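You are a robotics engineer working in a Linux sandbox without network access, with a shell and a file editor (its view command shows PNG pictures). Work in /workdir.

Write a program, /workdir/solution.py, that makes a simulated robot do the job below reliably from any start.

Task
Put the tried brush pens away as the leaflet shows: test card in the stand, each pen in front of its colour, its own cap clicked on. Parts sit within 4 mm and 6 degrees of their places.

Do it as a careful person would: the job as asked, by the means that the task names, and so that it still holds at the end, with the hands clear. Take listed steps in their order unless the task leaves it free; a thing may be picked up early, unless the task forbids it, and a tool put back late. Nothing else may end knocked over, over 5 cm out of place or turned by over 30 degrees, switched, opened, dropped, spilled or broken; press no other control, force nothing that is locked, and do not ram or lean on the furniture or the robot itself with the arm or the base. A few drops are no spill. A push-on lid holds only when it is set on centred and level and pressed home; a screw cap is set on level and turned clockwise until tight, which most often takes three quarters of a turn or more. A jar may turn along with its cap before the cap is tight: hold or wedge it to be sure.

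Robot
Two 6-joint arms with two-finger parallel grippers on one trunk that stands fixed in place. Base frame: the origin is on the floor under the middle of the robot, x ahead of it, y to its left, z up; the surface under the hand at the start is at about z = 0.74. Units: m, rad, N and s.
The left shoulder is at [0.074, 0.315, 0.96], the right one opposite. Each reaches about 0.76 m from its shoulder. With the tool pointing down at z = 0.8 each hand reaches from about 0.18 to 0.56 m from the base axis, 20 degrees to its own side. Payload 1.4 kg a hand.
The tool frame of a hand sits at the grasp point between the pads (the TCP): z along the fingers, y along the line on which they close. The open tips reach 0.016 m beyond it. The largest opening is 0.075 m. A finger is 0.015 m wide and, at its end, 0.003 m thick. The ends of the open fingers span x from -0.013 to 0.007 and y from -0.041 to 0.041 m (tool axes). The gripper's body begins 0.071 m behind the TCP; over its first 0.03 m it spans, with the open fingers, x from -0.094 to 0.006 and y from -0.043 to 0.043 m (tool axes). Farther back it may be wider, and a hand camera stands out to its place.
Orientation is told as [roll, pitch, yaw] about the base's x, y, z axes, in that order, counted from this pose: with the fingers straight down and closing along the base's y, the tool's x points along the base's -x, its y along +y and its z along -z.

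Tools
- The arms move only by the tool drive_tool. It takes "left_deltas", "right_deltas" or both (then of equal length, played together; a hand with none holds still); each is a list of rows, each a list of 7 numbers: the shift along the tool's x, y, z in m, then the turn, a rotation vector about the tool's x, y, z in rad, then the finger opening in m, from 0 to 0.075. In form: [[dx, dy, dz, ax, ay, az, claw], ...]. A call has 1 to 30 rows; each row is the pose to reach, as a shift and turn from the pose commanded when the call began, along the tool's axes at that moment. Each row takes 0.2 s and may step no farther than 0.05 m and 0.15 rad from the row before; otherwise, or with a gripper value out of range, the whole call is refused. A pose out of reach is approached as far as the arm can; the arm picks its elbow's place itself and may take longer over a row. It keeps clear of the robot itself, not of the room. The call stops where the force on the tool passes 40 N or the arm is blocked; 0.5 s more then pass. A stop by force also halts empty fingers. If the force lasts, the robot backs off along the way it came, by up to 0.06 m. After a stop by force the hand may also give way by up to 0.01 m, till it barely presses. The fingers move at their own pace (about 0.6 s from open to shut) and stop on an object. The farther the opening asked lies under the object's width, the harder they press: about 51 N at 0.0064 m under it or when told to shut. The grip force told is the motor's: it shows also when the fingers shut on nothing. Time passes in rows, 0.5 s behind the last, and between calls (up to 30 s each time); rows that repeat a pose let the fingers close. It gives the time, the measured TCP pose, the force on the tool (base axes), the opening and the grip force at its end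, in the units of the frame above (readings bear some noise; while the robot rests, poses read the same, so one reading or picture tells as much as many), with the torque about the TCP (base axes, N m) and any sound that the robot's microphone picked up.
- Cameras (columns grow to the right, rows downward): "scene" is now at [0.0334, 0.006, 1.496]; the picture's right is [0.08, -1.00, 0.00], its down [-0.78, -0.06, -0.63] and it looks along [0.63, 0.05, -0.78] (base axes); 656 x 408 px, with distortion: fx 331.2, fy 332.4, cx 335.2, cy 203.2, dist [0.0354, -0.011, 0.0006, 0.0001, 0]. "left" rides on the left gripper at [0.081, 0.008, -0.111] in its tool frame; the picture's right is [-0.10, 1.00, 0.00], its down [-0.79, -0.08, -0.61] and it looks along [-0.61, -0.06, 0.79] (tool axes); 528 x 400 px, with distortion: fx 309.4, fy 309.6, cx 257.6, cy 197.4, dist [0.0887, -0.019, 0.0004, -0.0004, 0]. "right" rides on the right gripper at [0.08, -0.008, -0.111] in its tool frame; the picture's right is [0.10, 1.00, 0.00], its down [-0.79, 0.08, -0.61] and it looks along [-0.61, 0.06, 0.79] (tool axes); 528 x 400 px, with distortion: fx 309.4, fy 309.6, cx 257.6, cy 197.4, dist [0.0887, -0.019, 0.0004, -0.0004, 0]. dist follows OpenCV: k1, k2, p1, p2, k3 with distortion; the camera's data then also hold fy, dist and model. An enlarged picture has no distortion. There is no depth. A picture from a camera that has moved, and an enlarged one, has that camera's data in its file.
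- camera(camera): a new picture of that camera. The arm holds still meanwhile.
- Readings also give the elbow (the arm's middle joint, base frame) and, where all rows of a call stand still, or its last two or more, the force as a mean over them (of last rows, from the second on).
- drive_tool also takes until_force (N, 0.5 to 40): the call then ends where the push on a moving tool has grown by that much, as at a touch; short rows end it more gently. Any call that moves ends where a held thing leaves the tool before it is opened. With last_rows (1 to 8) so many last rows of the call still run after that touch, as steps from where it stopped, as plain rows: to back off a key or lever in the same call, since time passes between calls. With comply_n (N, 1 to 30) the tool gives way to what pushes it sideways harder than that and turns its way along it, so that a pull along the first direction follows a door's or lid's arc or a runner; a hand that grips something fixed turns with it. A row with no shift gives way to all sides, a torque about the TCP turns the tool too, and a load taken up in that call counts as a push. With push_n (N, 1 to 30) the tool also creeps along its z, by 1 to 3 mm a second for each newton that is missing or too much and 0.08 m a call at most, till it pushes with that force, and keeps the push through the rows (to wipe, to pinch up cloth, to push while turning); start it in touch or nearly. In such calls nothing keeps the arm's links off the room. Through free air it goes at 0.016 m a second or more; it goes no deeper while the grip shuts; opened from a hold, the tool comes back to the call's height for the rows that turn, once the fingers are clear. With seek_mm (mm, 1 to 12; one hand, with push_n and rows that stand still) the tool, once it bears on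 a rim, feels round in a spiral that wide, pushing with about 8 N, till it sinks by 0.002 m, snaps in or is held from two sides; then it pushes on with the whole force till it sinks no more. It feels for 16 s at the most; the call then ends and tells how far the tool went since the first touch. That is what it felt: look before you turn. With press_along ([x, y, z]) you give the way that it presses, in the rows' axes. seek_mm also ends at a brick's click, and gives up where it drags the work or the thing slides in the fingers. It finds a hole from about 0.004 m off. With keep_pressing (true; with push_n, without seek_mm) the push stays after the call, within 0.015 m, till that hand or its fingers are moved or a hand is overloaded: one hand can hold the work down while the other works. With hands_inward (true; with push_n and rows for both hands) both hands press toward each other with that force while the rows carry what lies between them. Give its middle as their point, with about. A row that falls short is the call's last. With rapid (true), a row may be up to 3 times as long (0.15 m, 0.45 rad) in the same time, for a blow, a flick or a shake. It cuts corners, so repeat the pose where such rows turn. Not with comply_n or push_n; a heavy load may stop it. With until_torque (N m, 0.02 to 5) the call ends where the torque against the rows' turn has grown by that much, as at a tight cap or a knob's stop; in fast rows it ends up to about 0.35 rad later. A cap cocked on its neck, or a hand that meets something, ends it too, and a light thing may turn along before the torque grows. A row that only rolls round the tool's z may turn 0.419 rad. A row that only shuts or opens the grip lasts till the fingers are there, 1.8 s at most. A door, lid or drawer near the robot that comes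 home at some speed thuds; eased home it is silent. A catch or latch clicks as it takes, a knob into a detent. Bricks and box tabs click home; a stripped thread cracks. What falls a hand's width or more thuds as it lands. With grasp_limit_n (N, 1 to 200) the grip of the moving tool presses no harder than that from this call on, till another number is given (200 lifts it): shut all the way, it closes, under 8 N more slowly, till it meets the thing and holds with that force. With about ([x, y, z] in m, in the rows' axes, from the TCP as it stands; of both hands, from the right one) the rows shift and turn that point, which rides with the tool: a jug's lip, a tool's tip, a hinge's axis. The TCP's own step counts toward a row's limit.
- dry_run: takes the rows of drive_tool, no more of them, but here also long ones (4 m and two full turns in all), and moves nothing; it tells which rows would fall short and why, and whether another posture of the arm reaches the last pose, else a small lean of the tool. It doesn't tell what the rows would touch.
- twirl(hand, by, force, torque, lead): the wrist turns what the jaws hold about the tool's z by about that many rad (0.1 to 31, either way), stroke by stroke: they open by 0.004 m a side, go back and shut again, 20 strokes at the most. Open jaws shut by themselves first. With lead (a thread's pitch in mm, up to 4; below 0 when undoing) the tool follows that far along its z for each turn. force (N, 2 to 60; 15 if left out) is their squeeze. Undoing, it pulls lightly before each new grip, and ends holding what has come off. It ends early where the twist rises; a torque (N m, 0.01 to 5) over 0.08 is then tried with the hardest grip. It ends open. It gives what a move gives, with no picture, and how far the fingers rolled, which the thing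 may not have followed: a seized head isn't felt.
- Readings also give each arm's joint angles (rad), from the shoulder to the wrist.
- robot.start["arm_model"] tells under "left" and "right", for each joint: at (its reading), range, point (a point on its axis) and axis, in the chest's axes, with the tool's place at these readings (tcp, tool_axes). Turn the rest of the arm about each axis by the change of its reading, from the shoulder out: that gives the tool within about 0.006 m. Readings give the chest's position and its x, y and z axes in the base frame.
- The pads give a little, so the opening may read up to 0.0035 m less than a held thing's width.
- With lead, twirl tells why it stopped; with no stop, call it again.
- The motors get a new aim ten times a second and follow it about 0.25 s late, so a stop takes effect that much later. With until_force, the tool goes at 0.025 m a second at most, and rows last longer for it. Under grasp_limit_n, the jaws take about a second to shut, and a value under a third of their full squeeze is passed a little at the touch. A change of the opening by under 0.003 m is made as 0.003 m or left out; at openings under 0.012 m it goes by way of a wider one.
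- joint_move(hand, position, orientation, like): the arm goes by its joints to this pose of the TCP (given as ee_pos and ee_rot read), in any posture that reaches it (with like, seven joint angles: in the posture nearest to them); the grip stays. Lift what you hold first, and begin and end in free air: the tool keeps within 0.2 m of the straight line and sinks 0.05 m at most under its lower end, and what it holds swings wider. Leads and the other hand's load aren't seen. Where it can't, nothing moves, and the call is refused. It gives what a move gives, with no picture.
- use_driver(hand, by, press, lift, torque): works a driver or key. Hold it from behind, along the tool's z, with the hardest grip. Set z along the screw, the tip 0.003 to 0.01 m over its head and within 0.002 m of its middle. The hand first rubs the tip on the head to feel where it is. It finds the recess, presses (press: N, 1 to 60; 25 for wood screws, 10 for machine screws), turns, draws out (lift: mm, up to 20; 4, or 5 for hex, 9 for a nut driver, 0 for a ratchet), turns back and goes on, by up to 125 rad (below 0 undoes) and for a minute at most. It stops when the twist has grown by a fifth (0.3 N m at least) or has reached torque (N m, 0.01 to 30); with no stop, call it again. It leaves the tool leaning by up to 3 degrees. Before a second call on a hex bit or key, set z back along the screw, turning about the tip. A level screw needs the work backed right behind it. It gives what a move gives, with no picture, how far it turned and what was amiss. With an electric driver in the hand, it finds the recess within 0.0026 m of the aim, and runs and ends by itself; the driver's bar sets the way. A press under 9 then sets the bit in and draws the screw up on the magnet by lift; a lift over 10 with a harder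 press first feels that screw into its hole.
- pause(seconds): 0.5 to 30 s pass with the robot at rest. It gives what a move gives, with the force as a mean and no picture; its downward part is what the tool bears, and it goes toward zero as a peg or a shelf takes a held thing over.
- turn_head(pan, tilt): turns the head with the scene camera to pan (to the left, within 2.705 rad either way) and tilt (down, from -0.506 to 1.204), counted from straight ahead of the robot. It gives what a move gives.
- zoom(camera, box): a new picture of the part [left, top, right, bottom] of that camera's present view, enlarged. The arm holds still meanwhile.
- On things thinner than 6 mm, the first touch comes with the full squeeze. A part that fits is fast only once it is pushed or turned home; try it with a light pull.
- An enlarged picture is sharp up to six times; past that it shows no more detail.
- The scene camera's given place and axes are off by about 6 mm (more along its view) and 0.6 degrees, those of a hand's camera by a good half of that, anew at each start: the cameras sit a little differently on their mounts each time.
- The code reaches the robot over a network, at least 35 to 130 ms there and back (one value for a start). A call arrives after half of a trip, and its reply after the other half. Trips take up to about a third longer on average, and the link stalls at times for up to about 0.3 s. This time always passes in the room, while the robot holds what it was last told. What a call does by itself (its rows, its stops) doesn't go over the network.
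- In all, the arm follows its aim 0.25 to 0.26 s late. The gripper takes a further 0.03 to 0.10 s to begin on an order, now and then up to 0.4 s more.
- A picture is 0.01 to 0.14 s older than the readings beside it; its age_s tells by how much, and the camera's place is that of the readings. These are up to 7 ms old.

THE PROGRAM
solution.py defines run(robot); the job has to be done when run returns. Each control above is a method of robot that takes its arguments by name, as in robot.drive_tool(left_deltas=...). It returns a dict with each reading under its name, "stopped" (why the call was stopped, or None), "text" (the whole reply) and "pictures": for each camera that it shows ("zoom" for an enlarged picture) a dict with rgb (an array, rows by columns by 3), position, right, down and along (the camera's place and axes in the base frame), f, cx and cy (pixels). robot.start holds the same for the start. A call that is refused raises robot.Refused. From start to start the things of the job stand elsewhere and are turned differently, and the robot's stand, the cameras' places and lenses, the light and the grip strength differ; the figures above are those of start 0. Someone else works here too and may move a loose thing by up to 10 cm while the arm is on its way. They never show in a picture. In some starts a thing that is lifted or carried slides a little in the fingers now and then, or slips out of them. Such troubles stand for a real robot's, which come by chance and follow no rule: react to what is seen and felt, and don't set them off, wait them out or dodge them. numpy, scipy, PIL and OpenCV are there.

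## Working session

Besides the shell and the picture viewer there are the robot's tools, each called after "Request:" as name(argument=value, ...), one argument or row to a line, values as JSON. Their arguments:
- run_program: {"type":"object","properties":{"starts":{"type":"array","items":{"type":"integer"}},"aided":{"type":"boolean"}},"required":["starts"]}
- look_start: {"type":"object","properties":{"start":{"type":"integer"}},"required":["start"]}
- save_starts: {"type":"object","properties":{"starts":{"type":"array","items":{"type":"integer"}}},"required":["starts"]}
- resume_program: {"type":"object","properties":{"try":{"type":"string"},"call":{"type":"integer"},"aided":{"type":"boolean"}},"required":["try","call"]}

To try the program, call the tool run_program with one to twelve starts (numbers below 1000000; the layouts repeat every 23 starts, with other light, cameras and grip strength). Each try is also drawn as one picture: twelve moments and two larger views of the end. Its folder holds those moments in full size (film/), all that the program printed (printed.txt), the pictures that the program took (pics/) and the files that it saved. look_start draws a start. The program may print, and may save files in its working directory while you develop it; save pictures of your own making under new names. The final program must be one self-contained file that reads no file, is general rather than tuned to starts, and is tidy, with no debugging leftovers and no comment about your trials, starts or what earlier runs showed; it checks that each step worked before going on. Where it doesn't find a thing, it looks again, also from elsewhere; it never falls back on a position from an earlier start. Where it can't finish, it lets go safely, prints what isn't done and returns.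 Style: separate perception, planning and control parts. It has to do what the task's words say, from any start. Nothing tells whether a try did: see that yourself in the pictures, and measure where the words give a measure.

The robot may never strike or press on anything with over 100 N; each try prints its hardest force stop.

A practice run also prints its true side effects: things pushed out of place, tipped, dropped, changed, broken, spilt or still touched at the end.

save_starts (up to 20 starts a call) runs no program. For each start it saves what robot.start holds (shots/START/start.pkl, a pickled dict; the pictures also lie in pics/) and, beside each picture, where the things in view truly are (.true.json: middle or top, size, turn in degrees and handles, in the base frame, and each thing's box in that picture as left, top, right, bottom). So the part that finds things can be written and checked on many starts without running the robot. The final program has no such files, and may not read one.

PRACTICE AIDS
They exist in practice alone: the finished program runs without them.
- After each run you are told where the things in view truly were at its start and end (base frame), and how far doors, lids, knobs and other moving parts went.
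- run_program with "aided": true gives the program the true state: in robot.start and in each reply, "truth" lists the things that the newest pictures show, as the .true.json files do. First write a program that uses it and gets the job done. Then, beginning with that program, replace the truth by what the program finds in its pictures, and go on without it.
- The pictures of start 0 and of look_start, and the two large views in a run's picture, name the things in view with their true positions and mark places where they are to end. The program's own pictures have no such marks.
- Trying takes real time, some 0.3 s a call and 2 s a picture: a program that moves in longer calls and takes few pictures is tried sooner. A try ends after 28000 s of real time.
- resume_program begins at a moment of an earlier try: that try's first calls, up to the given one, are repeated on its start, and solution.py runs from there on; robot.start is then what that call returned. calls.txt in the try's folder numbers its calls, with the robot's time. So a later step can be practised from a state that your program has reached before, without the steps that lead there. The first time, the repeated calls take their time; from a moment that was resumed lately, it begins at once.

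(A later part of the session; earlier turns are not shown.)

```bash
cd /workdir; cat parts/35_plans.py
```

```text
# ---- grips, and the cheapest way from where a part is to where it belongs
#
# A grip is the pose of a part in the tool frame. Each kind of part has a handling, which
# knows its grips and how to take it, pass it on and mount it.

PAD = np.array([-0.002, 0.0, FINGER_REACH - 0.011])
WRIST = np.array([Arm.FLANGE[2], 0.0, -Arm.FLANGE[0]])
WIDE_OPEN = 0.075
STANDOFF, LIFT = 0.055, 0.045
HAND_OVER_COST, PUT_DOWN_COST = 1.0, 1.5

Pick = collections.namedtuple("Pick", "cost hand grip entry tool opening")


def backed(tools, distance):
    return shifted(tools, -distance * tools[..., :3, 2])


def pinched_at(grips):
    """The point of a part that lies between the pads."""
    return place(inverse(grips), PAD)


def shortfall(margin, least, enough):
    """0 for a margin that is enough, rising to 1 at the least, and infinite under that."""
    return np.where(margin < least, np.inf, np.clip((enough - margin) / (enough - least), 0, 1) ** 2)


def work_cost(arm, tools, openings, obstacles, rise, squeeze=0.0):
    """How ill each tool pose suits for working, with a way back and a way up from it.

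    The openings are those of the open and the shut fingers, which may overlap the obstacles
    by the squeeze.
    """
    flat = tools.reshape(-1, 4, 4)
    q, room = arm.solve(flat)
    cost = shortfall(room, 0.03, 0.2)
    body = gripper_body(openings[0])

    def room_at(poses):
        return 0.5 * shortfall(arm.solve(poses)[1], 0.0, 0.1)

    def finger_cost(i):
        way = [(openings[0], backed(flat[i], back)) for back in (0.0, 0.012, 0.028)]
        way += [(np.mean(openings), flat[i]), (openings[1], flat[i]), (openings[1], shifted(flat[i], 0.015 * UP))]
        gaps = np.min([fingers(opening).clearance(poses, obstacles, 0.004) for opening, poses in way], axis=0)
        return shortfall(gaps, -squeeze, 0.004) + 1000 * np.maximum(-gaps, 0)

    for test in (lambda i: room_at(backed(flat[i], 0.6 * STANDOFF)) + room_at(shifted(flat[i], rise * UP)),
                 lambda i: shortfall(body.clearance(flat[i], obstacles, 0.014), 0.003, 0.014),
                 lambda i: shortfall(link_clearance(arm, q[i], obstacles), 0.005, 0.02),
                 finger_cost,
                 lambda i: shortfall(body.clearance(backed(flat[i], STANDOFF), obstacles, 0.01), 0.002, 0.01)):
        live = np.flatnonzero(np.isfinite(cost))
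        if len(live):
            cost[live] += test(live)
    return cost.reshape(tools.shape[:-2])


def meeting_room(arm, tools):
    """The room that an arm's joints have at tool poses and a way back from them."""
    return np.minimum(arm.solve(tools)[1], arm.solve(backed(tools, STANDOFF))[1])


class Handling:
    """The grips that a kind of part allows; the spins are the turns that leave it the same."""

    def __init__(self, kind, grips, spins):
        self.kind, self.spins = kind, spins
        self.grips = grips[kind.shape.clearance(grips, gripper_body(0.03)) > 0.006]
        self.loose, self.wide = kind.width + 0.010, kind.width + 0.020

    def tools(self, frame, grips):
        """The tool pose for each grip and spin, with the part at a frame."""
        return frame @ self.spins @ inverse(grips)[..., None, :, :]

    def partner_costs(self, grip, others):
        """For each of the other grips and each spin, how ill it goes with a grip."""
        takers = self.tools(grip, others)
        cost = shortfall(-takers[..., 2, 2], -0.6, -0.2)
        for shape, least, enough in ((fingers(self.wide), 0.002, 0.008), (gripper(self.wide), 0.002, 0.012)):
            live = np.isfinite(cost)
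            if live.any():
                cost[live] += 0.5 * shortfall(shape.clearance(takers[live], shape, enough), least, enough)
        return cost

    def passes(self):
        """The cost of a hand-over from each grip to each other."""
        costs = np.full((len(self.grips),) * 2, np.inf)
        pads = pinched_at(self.grips)
        for i, grip in enumerate(self.grips):
            later = np.flatnonzero((np.arange(len(pads)) > i) & (norm(pads - pads[i]) > 0.018))
            costs[i, later] = HAND_OVER_COST + self.partner_costs(grip, self.grips[later]).min(1, initial=np.inf)
        return np.minimum(costs, costs.T)


class CylinderHandling(Handling):
    """Pens and caps are held across their axis; `entry` is how far they go down into place."""

    def __init__(self, kind, stations, entry):
        angles = np.radians(np.arange(-165, 181, 15))
        grips = pose(about(1, angles), PAD)[:, None] @ pose(position=-np.outer(stations, UP))
        super().__init__(kind, grips.reshape(-1, 4, 4), pose(about(2, angles)))
        self.entry = entry

    def squared(self, grip):
        """A grip as it is once the pads have squared the part."""
        pinched = pinched_at(grip) * UP
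        turn = turn_between(grip[:3, 2], unit(grip[:3, 2] * [1, 0, 1]))
        return pose(turn @ grip[:3, :3], place(grip, pinched) * [1, 0, 1]) @ pose(position=-pinched)

    def nearest_tool(self, frame, grip, tool):
        """Of the tool poses that hold the part at a frame with a grip, the one most like a pose."""
        options = frame @ pose(about(2, np.linspace(-math.pi, math.pi, 1440))) @ inverse(grip)
        return options[np.argmax((options[:, :3, :3] * tool[:3, :3]).sum((1, 2)))]

    def meeting_tools(self, giver, grip, middle, random, count=6000):
        """Poses for the giver's tool in a hand-over."""
        tools = pointing(np.zeros(3), giver.side * random.uniform(-2.2, 0.4, count),
                         random.uniform(-0.4, 1.7, count), random.uniform(-2.0, 2.0, count))
        return shifted(tools, middle + random.uniform(-1, 1, (count, 3)) * [0.05, 0.08, 0.05])

    def meeting_costs(self, giver, taker, grips, middle):
        """How hard it is for the arms to meet, for some grips of one and all grips of the other."""
        return np.zeros((len(grips), len(self.grips)))

    def mounts(self, arm, goal, grips, obstacles):
        """For each grip, tool poses with the part in its place and their costs."""
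        tools = self.tools(goal, grips)
        cost = work_cost(arm, tools, (self.loose, self.kind.width), obstacles, self.entry + 0.012)
        if self.kind is CAP:
            lever = norm(place(arm.base, arm.chain(arm.solve(tools)[0])[1][..., 3, :])[..., :2] - goal[:2, 3])
            cost += 0.4 * shortfall(pinched_at(grips)[..., 2:], 0.0, 0.03) + 1.5 * shortfall(-lever, -0.19, -0.11)
        return tools, cost

    def stays(self, arm, frame, grips, obstacles, opening=None, back=0.0, squeeze=0.0):
        """For each grip, tool poses on the part as it rests at a frame and their costs."""
        tools = backed(self.tools(frame, grips), back)
        cost = shortfall(-abs(tools[..., 2, 1]), -0.45, 0.0)
        level = np.isfinite(cost)
        cost[level] += work_cost(arm, tools[level], (opening or self.wide, self.kind.width), obstacles, LIFT, squeeze)
        return tools, cost

    def ways_to_take(self, frame):
        """Ways of taking the part from a frame, plainest first: each an extra cost and a function
        of arm, grips and obstacles that gives entry poses, tool poses, costs and the opening."""
        def way(spare, back, arm, grips, obstacles):
            tools, cost = self.stays(arm, levelled(frame), grips, obstacles, self.kind.width + spare, back, 0.003)
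            return tools, tools, cost, self.kind.width + spare

        return [(extra, functools.partial(way, spare, back))
                for spare, back, extra in ((0.018, 0.0, 0.0), (0.018, 0.003, 0.2), (0.011, 0.0, 0.3),
                                           (0.018, 0.005, 0.4), (0.011, 0.005, 0.7), (0.007, 0.005, 1.2))]


def card_in_slot(side, lean, depth, tilt=0.0, inset=0.0, aside=0.0):
    """The card's pose in the stand's frame, told by its lower corner on one side.

    It leans toward the robot, and is tilted so that its other corner is the higher.
    """
    corner = np.array([0.0, side * CARD_LENGTH / 2, 0.0])
    return (pose(about(1, -lean), [SLOT_X + aside, 0, 0])
            @ pose(about(0, -side * tilt), corner - [0, side * inset, depth]) @ pose(position=-corner))


def depth_at(lean):
    """How deep the card can go into the slot when it leans."""
    return min(SLOT_DEPTH - 0.002, 0.0012 / max(abs(lean), 1e-3))


class CardHandling(Handling):
    """The card is held by its faces, near an edge."""

    LEANS = np.radians([0, 3, 6, 9, 12, 15, 18, 21, 24])
    TILT, INSET = math.radians(4), 0.008

    def __init__(self):
        spots = [(0.0, 0.112, range(-30, 31, 15)), (0.0, 0.012, range(150, 211, 30))]
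        for side in (-1, 1):
            spots += [(side * y, z, -side * np.array(angles)) for y, z, angles in (
                (0.115, 0.115, [*range(-15, 61, 15), *range(65, 96, 5)]), (0.113, 0.085, range(45, 121, 15)),
                (0.113, 0.05, range(60, 121, 30)), (0.113, 0.012, range(105, 166, 30)),
                (0.092, 0.115, range(70, 91, 5)), (0.07, 0.112, range(-30, 46, 15)))]
        tools = []
        for y, z, angles in spots:
            for angle, flip in itertools.product(np.radians(list(angles)), (-1, 1)):
                along, closing = np.array([0, math.sin(angle), -math.cos(angle)]), np.array([flip, 0, 0])
                tools.append(pose(axes(np.cross(closing, along), closing, along), [0, y, z]) @ pose(position=-PAD))
        super().__init__(CARD, inverse(np.array(tools)), np.eye(4)[None])

    def squared(self, grip):
        pinched = pinched_at(grip) * [0, 1, 1]
        turn = turn_between(grip[:3, 0], np.array([0, np.sign(grip[1, 0]), 0]))
        return pose(turn @ grip[:3, :3], place(grip, pinched) * [1, 0, 1]) @ pose(position=-pinched)

    def nearest_tool(self, frame, grip, tool):
        return frame @ inverse(grip)

    @staticmethod
    def meeting_frames(count=10000):
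        """Poses of the card between the arms in which the head sees its face."""
        random = np.random.default_rng(0)
        facing = pose(about(1, 0.7) @ rotation(random.uniform(-1, 1, (count, 3)) * [0, 0.9, 0.9])
                      @ about(0, random.uniform(-math.pi, math.pi, count)),
                      random.uniform([0.42, -0.12, 0.98], [0.58, 0.12, 1.12], (count, 3)))
        return facing @ pose(position=-CARD.middle)

    def meeting_tools(self, giver, grip, middle, random):
        return self.meeting_frames() @ inverse(grip)

    def meeting_costs(self, giver, taker, grips, middle):
        frames = self.meeting_frames()

        def inward(arm, grip):
            """How far the wrist is toward the other arm's side; 1 where it is out of reach."""
            tools = frames @ inverse(grip)
            q, spare = arm.inverse_kinematics(inverse(arm.base) @ tools)
            wrists = place(tools, WRIST)
            easy = ((spare > 0.025) & (np.minimum(q - Arm.LOW, Arm.HIGH - q).min(1) > 0.2)
                    & (wrists[:, [0, 2]] > [0.29, 0.88]).all(1))
            return np.where(easy, -arm.side * wrists[:, 1], 1.0)

        takers = np.array([inward(taker, grip) for grip in self.grips])
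        return shortfall(np.array([(inward(giver, grip) + takers < -0.12).sum(1) for grip in grips]), 5, 40)

    def mounts(self, arm, goal, grips, obstacles):
        stand = goal @ inverse(card_in_slot(1, 0.0, SLOT_DEPTH))
        frames = np.array([card_in_slot(1, lean, depth_at(lean)) for lean in self.LEANS])
        tools = stand @ frames @ inverse(grips)[..., None, :, :]
        cost = work_cost(arm, tools, (self.loose, CARD.width), obstacles, 0.03) + (self.LEANS / 0.18) ** 2
        spot = pinched_at(grips)[..., None, :]
        for side in (-1, 1):
            frames = np.array([card_in_slot(side, lean, -0.012, self.TILT, self.INSET) for lean in self.LEANS])
            room = arm.solve(stand @ frames @ inverse(grips)[..., None, :, :])[1]
            cost += np.where(side * spot[..., 1] >= 0, shortfall(room, 0.03, 0.2), 0.0)
        return tools, cost + 0.6 * shortfall(abs(spot[..., 1]), 0.0, 0.11)

    def follow_through(self, arm, upright, grip, lean):
        """The tool pose at which the nearer of the open fingers has raised a leaning card upright."""
        aligned = upright @ inverse(grip)
        near = -np.sign(dot(aligned[:3, 1], upright[:3, 0]))
        touch = place(aligned, [PAD[0], near * CARD.width / 2, FINGER_REACH])
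        yaws, leans = (v.ravel() for v in np.meshgrid(np.radians(np.arange(-30, 31, 2)), np.linspace(0, lean, 3)))
        turns = upright[:3, :3] @ about(2, yaws) @ about(1, -leans) @ upright[:3, :3].T
        tools = pose(turns @ aligned[:3, :3], touch) @ pose(position=[-PAD[0], -near * self.wide / 2, -FINGER_REACH])
        room = arm.solve(tools)[1]
        return tools[np.argmin(abs(yaws) + 0.5 * leans + 5 * np.maximum(0.12 - room, 0))]

    def ways_to_take(self, frame):
        """Where the card is too far, the shutting fingers swing its near end round, rest and all."""
        def way(swing, arm, grips, obstacles):
            tools = self.tools(frame @ pose(about(2, swing)), grips)
            opening = WIDE_OPEN if swing else 0.035
            cost = work_cost(arm, tools, (opening, CARD.width), obstacles, LIFT)
            spots = pinched_at(grips)
            off = place(inverse(tools[:, 0]) @ frame, spots[:, None])[:, :, 1]
            sweep = about(0, (np.clip(off, -0.022, 0.022) - off) / Arm.FLANGE[0])
            entries = tools @ pose(sweep, WRIST) @ pose(position=-WRIST)
            cost += shortfall(meeting_room(arm, entries), 0.02, 0.05)
            return entries, tools, cost + np.where(swing and abs(spots[:, 1:2]) < 0.1, np.inf, 0.0), opening

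        return [((swing / 0.27) ** 2 + 0.2 * (swing != 0), functools.partial(way, swing))
                for swing in np.radians([0, *np.outer([6, 11, 15, 19, 22, 25, 27], [-1, 1]).ravel()])]


HANDLINGS = {PEN: CylinderHandling(PEN, (0.012, 0.03, 0.045, 0.064, 0.082), HOLE_DEPTH),
             CAP: CylinderHandling(CAP, (0.004, 0.01, 0.016, 0.0225, 0.029, 0.035, 0.041), PEN.length - PEN.body),
             CARD: CardHandling()}


def levelled(frame):
    """A lying cylinder's frame, spun so that its y axis is level."""
    z = frame[:3, 2]
    if abs(z[2]) > 0.9:
        return frame
    x = unit(across(UP, z))
    return pose(axes(x, np.cross(z, x), z), frame[:3, 3])


def free_spots(kind, stand, things):
    """Poses in which a pen or cap may be put down on the table, between the arms."""
    if kind is CARD:
        return []
    places = np.array([[max(stand[0, 3] - ahead, 0.3), y, TABLE_Z] for ahead in (0.26, 0.2, 0.14)
                       for y in np.arange(-0.18, 0.19, 0.045)])
    cramped = shortfall(things.distance(places + 0.003 * UP) - kind.length / 2, 0.015, 0.06)
    best = places[np.argmin(cramped + 3 * norm(places[:, :2] - [0.33, 0.0]))]
    spots = [levelled(upright_on(axis, best + kind.radius * UP - axis * kind.length / 2))
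             for axis in about(2, np.arange(8) * math.pi / 4)[:, 0]]
    return spots + [pose(position=best)] * (kind is CAP)


class Plan:
    """What it costs to bring a part to its goal from each grip of each hand.

    The hands meet about the middle; the spots are poses in which the part may be put down,
    to be taken anew.
    """

    def __init__(self, arms, kind, goal, obstacles, middle, spots):
        self.arms, self.goal, self.obstacles, self.middle, self.spots = arms, goal, obstacles, middle, spots
        self.handling = handling = HANDLINGS[kind]
        grips = handling.grips
        self.values = {name: handling.mounts(arms[name], goal, grips, obstacles)[1].min(1) for name in HANDS}
        stays = {name: np.reshape([handling.stays(arms[name], spot, grips, obstacles)[1].min(1) for spot in spots],
                                  (len(spots), len(grips))) for name in HANDS}
        passes = handling.passes + handling.meeting_costs(arms["left"], arms["right"], grips, middle)
        passes = {"left": passes, "right": passes.T}
        for _ in range(4):
            self.spot_values = PUT_DOWN_COST + np.min(
                [(stays[name] + self.values[name]).min(1) for name in HANDS], axis=0)
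            self.values = {name: np.min([self.values[name], (passes[name] + self.values[other]).min(1),
                                         (stays[name].T + self.spot_values).min(1, initial=np.inf)], axis=0)
                           for name, other in (HANDS, HANDS[::-1])}

    def best_pick(self, frame, joints, failed):
        """How to take the part from a frame, unlike the tool poses that have failed; or None."""
        best = Pick(np.inf, *[None] * 5)
        for (extra, way), name in itertools.product(self.handling.ways_to_take(frame), HANDS):
            useful = np.flatnonzero(self.values[name] + extra < best.cost)
            if len(useful):
                arm, grips = self.arms[name], self.handling.grips[useful]
                entries, tools, cost, opening = way(arm, grips, self.obstacles)
                cost += (extra + self.values[name][useful, None]
                         + 0.5 * joint_distance(arm.solve(tools)[0], joints[name]))
                for tool in failed:
                    cost += 3 * shortfall(travel_between(tool, tools), 0.0, 0.05)
                i = np.unravel_index(cost.argmin(), cost.shape)
                if cost[i] < best.cost:
                    best = Pick(cost[i], name, grips[i[0]], entries[i], tools[i], opening)
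        return best if best.hand else None

    def next_steps(self, name, grip):
        """What a hand with a grip may do next, cheapest first: cost, step and its pose.

        The pose is the tool's for "mount" and "put down", and the other hand's grip
        for "hand over".
        """
        handling, arm, other = self.handling, self.arms[name], HANDS[name == "left"]
        tools, cost = handling.mounts(arm, self.goal, grip, self.obstacles)
        steps = [(cost.min(), "mount", tools[cost.argmin()])]
        for spot, value in zip(self.spots, self.spot_values):
            tools, cost = handling.stays(arm, spot, grip, self.obstacles)
            steps.append((cost.min() + value, "put down", tools[cost.argmin()]))
        costs = (HAND_OVER_COST + self.values[other]
                 + handling.meeting_costs(arm, self.arms[other], grip[None], self.middle)[0])
        useful = np.flatnonzero(costs < steps[0][0])
        costs = costs[useful] + handling.partner_costs(grip, handling.grips[useful]).min(1, initial=np.inf)
        steps += [(cost, "hand over", handling.grips[i]) for i, cost in zip(useful, costs)]
        return sorted((step for step in steps if np.isfinite(step[0])), key=lambda step: step[0])


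def find_meeting(giver, taker, handling, grip, new_grip, middle, obstacles, random):
    """Joints for both arms at which a part may pass from a grip to a new one; or None."""
    fits = handling.partner_costs(grip, new_grip[None])[0]
    spins = np.flatnonzero(fits < fits.min() + 0.3)
    if not len(spins):
        return None
    first = handling.meeting_tools(giver, grip, middle, random)
    spins = random.choice(spins, len(first))
    second = first @ handling.tools(grip, new_grip)[spins]
    cost = (fits[spins] + norm((first + second)[:, :3, 3] / 2 - middle)
            + shortfall(meeting_room(giver, first), 0.1, 0.45) + shortfall(meeting_room(taker, second), 0.1, 0.45))
    shape, best = gripper(handling.wide), (np.inf, None)
    for i in np.argsort(cost)[:min(60, np.isfinite(cost).sum())]:
        joints = giver.solve(first[i])[0], taker.solve(second[i])[0]
        total = cost[i] + shortfall(handling.kind.shape.clearance(first[i] @ grip, obstacles), 0.015, 0.03)
        for arm, q, partner, partner_q in ((giver, joints[0], taker, joints[1]), (taker, joints[1], giver, joints[0])):
            way = arm.solve(backed(arm.tool(q), np.array([[0.0], [0.015], [0.03], [STANDOFF]])))[0]
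            opposite = arm_shape(partner, partner_q, handling.wide)
            total += (shortfall(clearance(arm, way, shape, obstacles).min(), 0.015, 0.03)
                      + shortfall(link_clearance(arm, way, opposite).min(), 0.02, 0.06)
                      + shortfall(shape.clearance(arm.tool(way[1:]), opposite).min(), 0.002, 0.008))
        if total < best[0]:
            best = (total, joints)
    return best[1]
```

```bash
cd /workdir; cat parts/40_control.py parts/50_setup.py
```

```text
# =============================================================================
# Control
# =============================================================================

ROW_TIME, ROW_SHIFT, ROW_TURN, CALL_ROWS = 0.2, 0.046, 0.14, 30
WRIST_LEAD = np.array([0.0, 0.0, 0.0, 0.15, 0.15, 0.15])


def timed_rows(arm, waypoints, speed):
    """Joints every ROW_TIME along some waypoints, easing in and out; the slower wrist leads."""
    waypoints = np.asarray(waypoints)
    dense = np.vstack([np.linspace(a, b, 8, endpoint=False) for a, b in zip(waypoints, waypoints[1:])]
                      + [waypoints[-1]])
    tools = arm.read_pose(dense)
    steps = gap(tools[:-1], tools[1:])
    way = np.r_[0, np.cumsum(np.maximum(norm(steps[:, :3]), norm(steps[:, 3:]) / 3) + 1e-9)]
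    ramp = min(0.7, max(0.2, way[-1] / speed))
    duration = max(way[-1] / speed + ramp, 2 * ramp)
    clock = np.linspace(0, duration, 100)
    done = np.cumsum(np.minimum(np.minimum(clock, duration - clock) / ramp, 1.0))
    times = np.arange(1, math.ceil(duration / ROW_TIME) + 1) * ROW_TIME
    return np.stack([np.interp(np.interp(times + lead, clock, done / done[-1] * way[-1]), way, dense[:, i])
                     for i, lead in enumerate(WRIST_LEAD)], 1)


class Hand:
    """One arm with its gripper: what it reads, what it was told and where it should be."""

    def __init__(self, rig, name):
        self.rig, self.name, self.arm = rig, name, Arm(name)
        self.read(rig.robot.start)
        self.command, self.goal = self.joints, self.joints
        self.command_known = False
        self.opening = WIDE_OPEN
        self.heading = np.zeros(6)
        self.lags = [[band] * 3 for band in (0.002, 0.005, 0.003, 0.010, 0.009, 0.008)]
        self.load, self.grip = None, None

    def read(self, reply):
        self.joints = self.arm.joints_in(reply)
        self.width = reply[self.name + "_width"]
        self.force = np.array(reply[self.name + "_ft_force"])

    @property
    def tool(self):
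        return self.arm.tool(self.joints)

    @property
    def dead_band(self):
        """How far each joint stops short of its command, as lately seen."""
        return np.array([np.median(lags[-15:]) for lags in self.lags])

    def send(self, rows, **options):
        """Command rows of joints; tells why the robot stopped, or None."""
        steps = gap(*(self.arm.read_pose(q) for q in (np.vstack([self.command, rows[:-1]]), rows)))
        counts = np.ceil(np.maximum(norm(steps[:, :3]) / ROW_SHIFT, norm(steps[:, 3:]) / ROW_TURN) + 1e-9)
        rows = np.vstack([np.linspace(a, b, int(count) + 1)[1:]
                          for a, b, count in zip([self.command, *rows], rows, counts)])
        first = 0
        for _ in rows:
            some = rows[first:first + CALL_ROWS]
            if not len(some):
                break
            deltas = gap(np.eye(4), inverse(self.arm.read_pose(self.command)) @ self.arm.read_pose(some))
            deltas = deltas[np.maximum.accumulate(norm(deltas[:, 3:])) < 2.6]
            table = [[*map(float, delta), float(self.opening)] for delta in deltas]
            reply = self.rig.call("drive_tool", **{self.name + "_deltas": table}, **options)
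            first += len(deltas)
            self.command = rows[first - 1]
            if reply["stopped"] or "fell short" in reply["text"]:
                self.command, self.goal, self.command_known = self.joints, self.joints, False
                self.heading = np.zeros(6)
                return reply["stopped"]
        return None

    def anchor(self):
        """Make the command known again, by a joint move on the spot."""
        tool = self.arm.read_pose(self.goal)
        self.rig.call("joint_move", hand=self.name, position=tool[:3, 3].tolist(),
                      orientation=Rotation.from_matrix(tool[:3, :3] @ TOOL_DOWN).as_euler("xyz").tolist(),
                      like=self.arm.joint_list(self.goal))
        self.command, self.command_known = self.goal, True

    def follow(self, legs, speed, rest=4, **options):
        """Go along legs of joint waypoints, leading each joint by its dead band."""
        wanted = np.vstack([timed_rows(self.arm, leg, speed) for leg in legs])
        rows, band, last = [], self.dead_band, self.goal.copy()
        far = abs(wanted[-1] - legs[-1][0]) > 0.05
        for q in wanted:
            moving = abs(q - last) > 0.0007
            self.heading = np.where(moving, np.sign(q - last), self.heading)
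            last = np.where(moving, q, last)
            rows.append(q + self.heading * band)
        self.goal = wanted[-1]
        stopped = self.send(np.array(rows + rows[-1:] * rest), **options)
        if stopped is None and rest >= 4:
            for i in np.flatnonzero(far):
                self.lags[i].append(np.clip((self.command - self.joints)[i] * self.heading[i], 0, 0.02))
        return stopped

    def line(self, q, tool):
        """Joint waypoints of the straight way from some joints to a tool pose."""
        start = self.arm.tool(q)
        shares = np.linspace(0, 1, 3 + int(travel_between(start, tool) / 0.01))
        waypoints, room = self.arm.solve(between(start, tool, shares))
        if room[1:].min() < min(room[0], 0.0) - 0.02:
            raise Setback("out of the %s hand's reach" % self.name)
        return np.vstack([q, waypoints[1:]])

    def glide(self, tools, speed=0.06, rest=4):
        """Go straight from where the tool should be to a pose, or to several in turn."""
        legs = []
        for tool in np.reshape(tools, (-1, 4, 4)):
            legs.append(self.line(legs[-1][-1] if legs else self.goal, tool))
        return self.follow(legs, speed, rest)

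    def miss(self, point=(0.0, 0.0, 0.0)):
        """The shift of a point of the tool that is left to the goal."""
        return self.arm.jacobian(self.joints, point)[:3] @ (self.goal - self.joints)

    def settle(self, point=(0.0, 0.0, 0.0), tolerance=0.0015):
        """Shake off the joints' friction with a fading tremor, if a point is not at its goal."""
        if norm(self.miss(point)) > tolerance:
            fading = np.r_[np.linspace(1, 0.15, 6) * (-1) ** np.arange(6), 0, 0]
            self.heading = np.zeros(6)
            self.send(self.goal + np.outer(fading, 1.5 * self.dead_band))

    def push(self, point, force, rows=3):
        """Raise the push of a point of the tool, which is at its goal, to a force."""
        command = self.goal + self.arm.strain(self.goal, point, force)
        self.heading = np.zeros(6)
        return self.send(np.vstack([np.linspace(self.command, command, rows + 1)[1:], command]))

    def set_opening(self, opening, **options):
        self.opening = opening
        return self.send(np.array([self.command] * 2), **options)

    def holds(self, kind):
        return self.opening == 0 and max(kind.width - 0.005, 0.0008) < self.width < kind.width + 0.003


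class Rig:
    """The robot's two hands and three cameras."""

    def __init__(self, robot):
        self.robot = robot
        self.hands = {name: Hand(self, name) for name in HANDS}
        self.lenses = robot.start["pictures"]
        self.whites = {name: white_of([picture]) for name, picture in self.lenses.items()}
        self.head = picture_pose(self.lenses["scene"])
        self.head_error = np.eye(4)
        self.reply = robot.start
        self.sounds = []

    def call(self, control, **arguments):
        try:
            self.reply = getattr(self.robot, control)(**arguments)
        except self.robot.Refused as refusal:
            raise Setback("%s was refused: %s" % (control, refusal))
        if self.reply.get("heard"):
            self.sounds.append(str(self.reply["heard"]))
        for hand in self.hands.values():
            if hand.name + "_joint angles" in self.reply:
                hand.read(self.reply)
        return self.reply

    def other(self, hand):
        return self.hands["left" if hand.name == "right" else "right"]

    def camera_pose(self, camera):
        if camera == "scene":
            return self.head @ self.head_error
        return self.hands[camera].arm.camera(self.hands[camera].joints)

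    def look(self, camera, points, margin=0.01, screen=Shape()):
        """A view of some points with a margin round them, as large as the camera gives it."""
        lens = self.lenses[camera]
        size = np.array(lens["rgb"].shape[1::-1])
        local = place(inverse(self.camera_pose(camera)), points)
        pixels = project_with_lens(lens, local)
        spare = margin * lens["f"] / max(local[:, 2].min(), 0.05)
        low, high = np.clip(pixels.min(0) - spare, 0, size), np.clip(pixels.max(0) + spare, 0, size)
        half = np.maximum((high - low) / 2, size / 12)
        middle = np.clip((low + high) / 2, half, size - half)
        box = [int(round(v)) for v in (*(middle - half), *(middle + half))]
        picture = self.call("zoom", camera=camera, box=box)["pictures"]["zoom"]
        for hand in self.hands.values():
            shape = gripper(hand.width).at(hand.tool)
            screen += shape if hand.name == camera else arm_shape(hand.arm, hand.joints, hand.width)
        return View(picture, self.camera_pose(camera), self.whites[camera], screen, camera)


# =============================================================================
# The job
# =============================================================================

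STAND_CORNERS = box_corners([STAND_FRONT, -STAND_LENGTH / 2, 0], [STAND_BACK, STAND_LENGTH / 2, 0])[::2]
STAND = block([STAND_FRONT, -STAND_LENGTH / 2, TABLE_Z - STAND_Z], [STAND_BACK, STAND_LENGTH / 2, 0], 0.01)
TILES = [box_corners([x - 0.19, y - 0.26, TABLE_Z], [x + 0.19, y + 0.26, 0.8])
         for x, y in ((0.52, 0.38), (0.44, -0.17), (0.72, -0.3), (0.38, 0.15), (0.45, -0.48), (0.75, 0.45))]


class Part:
    """A pen, a cap or the card: where it rests (None if held or lost) and its seat in the stand."""

    def __init__(self, kind, colour):
        self.kind, self.colour = kind, colour
        self.name = "card" if kind is CARD else "%s %s" % (colour, kind.name)
        self.frame, self.seat = None, None
        self.placed = False
        self.failed_picks = []

    @property
    def corners(self):
        return place(self.frame, self.kind.corners)


class Workplace:
    """The robot at its table: what stands where, and moving about between it."""

    def __init__(self, robot):
        self.rig = Rig(robot)
        self.random = np.random.default_rng(1)
        self.stand = None
        self.card = Part(CARD, "any")
        self.pens, self.caps = ([Part(kind, colour) for colour in COLOURS] for kind in (PEN, CAP))
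        self.parts = [self.card, *self.pens, *self.caps]
        self.furniture = {"unknown": Shape(hull(box_corners([0.25, -0.7, TABLE_Z], [1.0, 0.7, 0.87])))}
        self.boards = {}

    def things(self, without=None):
        """The shape of all that is on the table."""
        resting = [part.kind.shape.at(part.frame) for part in self.parts
                   if part.frame is not None and part is not without]
        return sum([*self.furniture.values(), *resting], Shape())

    def things_in_stand(self):
        return sum([part.kind.shape.at(part.frame) for part in self.parts if part.placed], Shape())

    def obstacles(self, hand):
        other = self.rig.other(hand)
        shape = ROOM + self.things() + arm_shape(other.arm, other.joints, other.width)
        return shape + other.load.kind.shape.at(other.tool @ other.grip) if other.load else shape

    def carried(self, hand):
        shape = gripper(max(hand.width, hand.opening))
        return shape + hand.load.kind.shape.at(hand.grip) if hand.load else shape

    # ---- moving about

    def travel(self, hand, goal, rest=4, opening=None):
        """Take a hand through free air to some joints; an empty other hand makes way."""
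        other = self.rig.other(hand)
        if not hand.command_known:
            hand.anchor()
        if not other.load and clearance(hand.arm, goal, self.carried(hand),
                                        arm_shape(other.arm, other.joints, other.width)) < 0.025:
            self.park(other)
        if opening is not None:
            hand.opening = opening
        route = find_path(hand.arm, hand.goal, goal, self.carried(hand), self.obstacles(hand), self.random)
        stopped = hand.follow(list(zip(route, route[1:])), 0.2, rest)
        if stopped:
            raise Setback("the %s hand was stopped on its way: %s" % (hand.name, stopped))

    def park(self, hand):
        side = hand.arm.side
        goal = hand.arm.solve(pointing([0.2, 0.52 * side, 1.0], 0.9 * side, math.pi / 2))[0]
        if joint_distance(goal, hand.goal) > 0.02:
            self.travel(hand, goal, rest=0)

    def park_hands(self):
        for hand in self.rig.hands.values():
            self.park(hand)

    # ---- getting to know the place

    def find_stand(self):
        rig = self.rig
        stand = locate_stand(rig.look("scene", box_corners([0.42, -0.3, STAND_Z], [0.78, 0.4, STAND_Z])))
        if stand is None:
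            raise Setback("the stand is not in sight")
        view = rig.look("scene", place(stand, STAND_CORNERS), 0.02)
        register_on_stand(view, stand, 0.006, 0.01, (0.004, 0.003, 0.002))
        rig.head_error = inverse(rig.head) @ view.frame
        self.stand = stand
        view = rig.look("scene", place(stand, box_corners([0.08, -0.26, -0.04], [0.3, 0.4, 0.16])), 0.0)
        self.furniture.update(stand=STAND.at(stand), leaflet=LEAFLET.at(find_leaflet(view, stand)[0]))

    def calibrate_hand(self, hand):
        """Learn how an arm truly stands from its camera's sightings of the stand."""
        rig, arm = self.rig, hand.arm
        corners = place(self.stand, STAND_CORNERS)
        outline = place(self.stand, np.vstack([HOLES, HOLES[1:5] + [SLOT_X, 0, 0]]))
        sightings = []
        for _ in range(16):
            options = viewpoints(arm, rig.lenses[hand.name], outline, self.carried(hand), self.obstacles(hand),
                                 self.random, (0.2, 0.4), 0.025 if len(sightings) > 1 else 0.045, 30000)
            if not len(options):
                continue
            self.travel(hand, options[most_telling(arm, [s[0] for s in sightings], options, self.stand)], rest=6)
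            view = rig.look(hand.name, corners, 0.015 if len(sightings) > 1 else 0.05)
            sighting = sight_stand(view, self.stand)
            if sighting is not None:
                sightings.append((hand.joints, *sighting))
                calibrate(arm, sightings)
                if len(sightings) >= 7:
                    return
        raise Setback("the %s camera does not find the stand" % hand.name)

    def find_card(self):
        """Find the card in its rest, and from its colours where each part belongs."""
        for tile in TILES[2], TILES[1], TILES[4], TILES[5], TILES[0]:
            view = self.rig.look("scene", tile, 0.08)
            frame, score = find_card(view, tile.min(0)[:2], tile.max(0)[:2])
            if score < 0.7:
                continue
            view = self.rig.look("scene", place(frame, CARD.corners), 0.05)
            frame, score = find_card(view, frame[:2, 3] - 0.05, frame[:2, 3] + 0.05)
            frame, fit = measure([view], CARD, "any", card_guess(frame))
            colours = CARD.colours(frame, view)
            if colours and fit.support > 0.6:
                self.card.frame = frame
                self.card.seat = card_in_slot(1, 0.0, SLOT_DEPTH)
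                self.furniture["card rest"] = CARD_REST.at(frame)
                for pen, cap in zip(self.pens, self.caps):
                    pen.seat = pose(position=HOLES[colours.index(pen.colour)] - HOLE_DEPTH * UP)
                    cap.seat = shifted(pen.seat, PEN.body * UP)
                return
        raise Setback("the card is not in sight")

    def decoys(self, part):
        """The shape of what else shows a part's colour."""
        others = [other.kind.shape.at(other.frame) for other in self.parts if other is not part
                  and other.frame is not None and other.colour in (part.colour, "any")]
        return sum(others, self.furniture["leaflet"])

    def spot(self, parts):
        """Rough frames for lost pens and caps, from the head camera; those found only."""
        found = {}
        for tile in TILES:
            wanted = [part for part in parts if found.get(part, (0.0,))[0] < 0.65]
            if not wanted:
                break
            view = self.rig.look("scene", tile, 0.03)
            for part in wanted:
                for score, frames in find_cylinders(view, part.kind, part.colour, self.decoys(part))[:1]:
                    whole = view.shows(place(frames[0], 1.1 * part.kind.corners)).all()
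                    if score * (1.0 if whole else 0.7) > found.get(part, (0.3,))[0]:
                        found[part] = (score * (1.0 if whole else 0.7), frames)
        return {part: frames for part, (_, frames) in found.items()}

    def second_view(self, points, margin):
        """A view of some points from a hand that looks across the head's line of sight; or None."""
        middle, options = points.mean(0), []
        for hand in self.rig.hands.values():
            if hand.load is None:
                q = viewpoints(hand.arm, self.rig.lenses[hand.name], points, self.carried(hand),
                               self.obstacles(hand), self.random, (0.17, 0.4), 0.03, 6000)
                sights = hand.arm.camera(q)[:, :3, 3] - middle
                apart = norm(np.cross(unit(sights), unit(self.rig.head[:3, 3] - middle)))
                merit = np.minimum(apart, 0.65) - norm(sights) + 0.5 * unit(sights)[:, 2]
                options += zip(merit - 0.2 * joint_distance(q, hand.joints), [hand] * len(q), q)
        if not options:
            return None
        _, hand, q = max(options, key=lambda option: option[0])
        self.travel(hand, q)
        return self.rig.look(hand.name, points, margin)

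    def seek(self, parts):
        """Find lost pens and caps, each from the head and from a hand."""
        self.park_hands()
        rough = self.spot(parts)
        groups = []
        for part, frames in rough.items():
            part.frame = frames[0]
            group = next((group for group in groups
                          if norm(group[0].corners.mean(0) - part.corners.mean(0)) < 0.14), None)
            groups.append([part]) if group is None else group.append(part)
        clouds = [np.vstack([part.corners for part in group]) for group in groups]
        overviews = [self.rig.look("scene", points, 0.03) for points in clouds]
        self.find_boards()
        for group, points, overview in zip(groups, clouds, overviews):
            views = [view for view in (overview, self.second_view(points, 0.02)) if view]
            for part in group:
                frame, quality = pin_down(views, part.kind, part.colour, rough[part], self.random)
                part.frame = frame if quality > 0.9 else None
                note('seek', part.name, '%.2f' % quality, off(self, part, frame) if frame is not None else '')  #D

    def find_boards(self):
        """Find the pen rest and the peg board, at first under their parts."""
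        for name, board, parts in (("pen rest", PEN_REST, self.pens), ("peg board", PEG_BOARD, self.caps)):
            middles = [part.corners.mean(0) for part in parts if part.frame is not None and not part.placed]
            near = self.boards.get(name, np.median(middles, axis=0) if middles else None)
            if near is not None:
                view = self.rig.look("scene", box_corners(near - [0.12, 0.2, 0], near + [0.12, 0.2, 0]), 0.02)
                frame, score = board.find(view, near, 0.12)
                if score > 0.4:
                    self.boards[name], self.furniture[name] = frame[:3, 3] + TABLE_Z * UP, board.shape.at(frame)

    def check_stand(self):
        """Follow the stand, and what is in it, if it has slid."""
        view = self.rig.look("scene", place(self.stand, STAND_CORNERS), 0.02, self.things_in_stand())
        moved = follow_stand(view, self.stand)
        note('stand', mm(gap(self.stand, moved)[[0, 1, 5]]))  #D
        self.stand, self.furniture["stand"] = moved, STAND.at(moved)
        for part in self.parts:
            if part.placed:
                part.frame = self.stand @ part.seat

    def survey(self):
        """See from the head that the loose parts still are where they were; seek the others."""
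        held = [hand.load for hand in self.rig.hands.values()]
        self.park_hands()
        self.check_stand()
        for parts in self.pens, self.caps:
            resting = [part for part in parts if part.frame is not None and not part.placed]
            if resting:
                view = self.rig.look("scene", np.vstack([part.corners for part in resting]), 0.02)
                for part in resting:
                    if (view.shows(part.corners).all()
                            and likeness([view], part.kind, part.colour, part.frame[None])[0] < 0.3):
                        part.frame = None
        if self.card.frame is None and self.card not in held:
            self.find_card()
        lost = [part for part in self.pens + self.caps if part.frame is None and part not in held]
        if lost:
            self.seek(lost)

    def get_to_know(self):
        self.park_hands()
        self.find_stand()
        self.find_card()
        for hand in self.rig.hands.values():
            self.calibrate_hand(hand)
            self.park(hand)
        self.seek(self.pens + self.caps)
        del self.furniture["unknown"]
```

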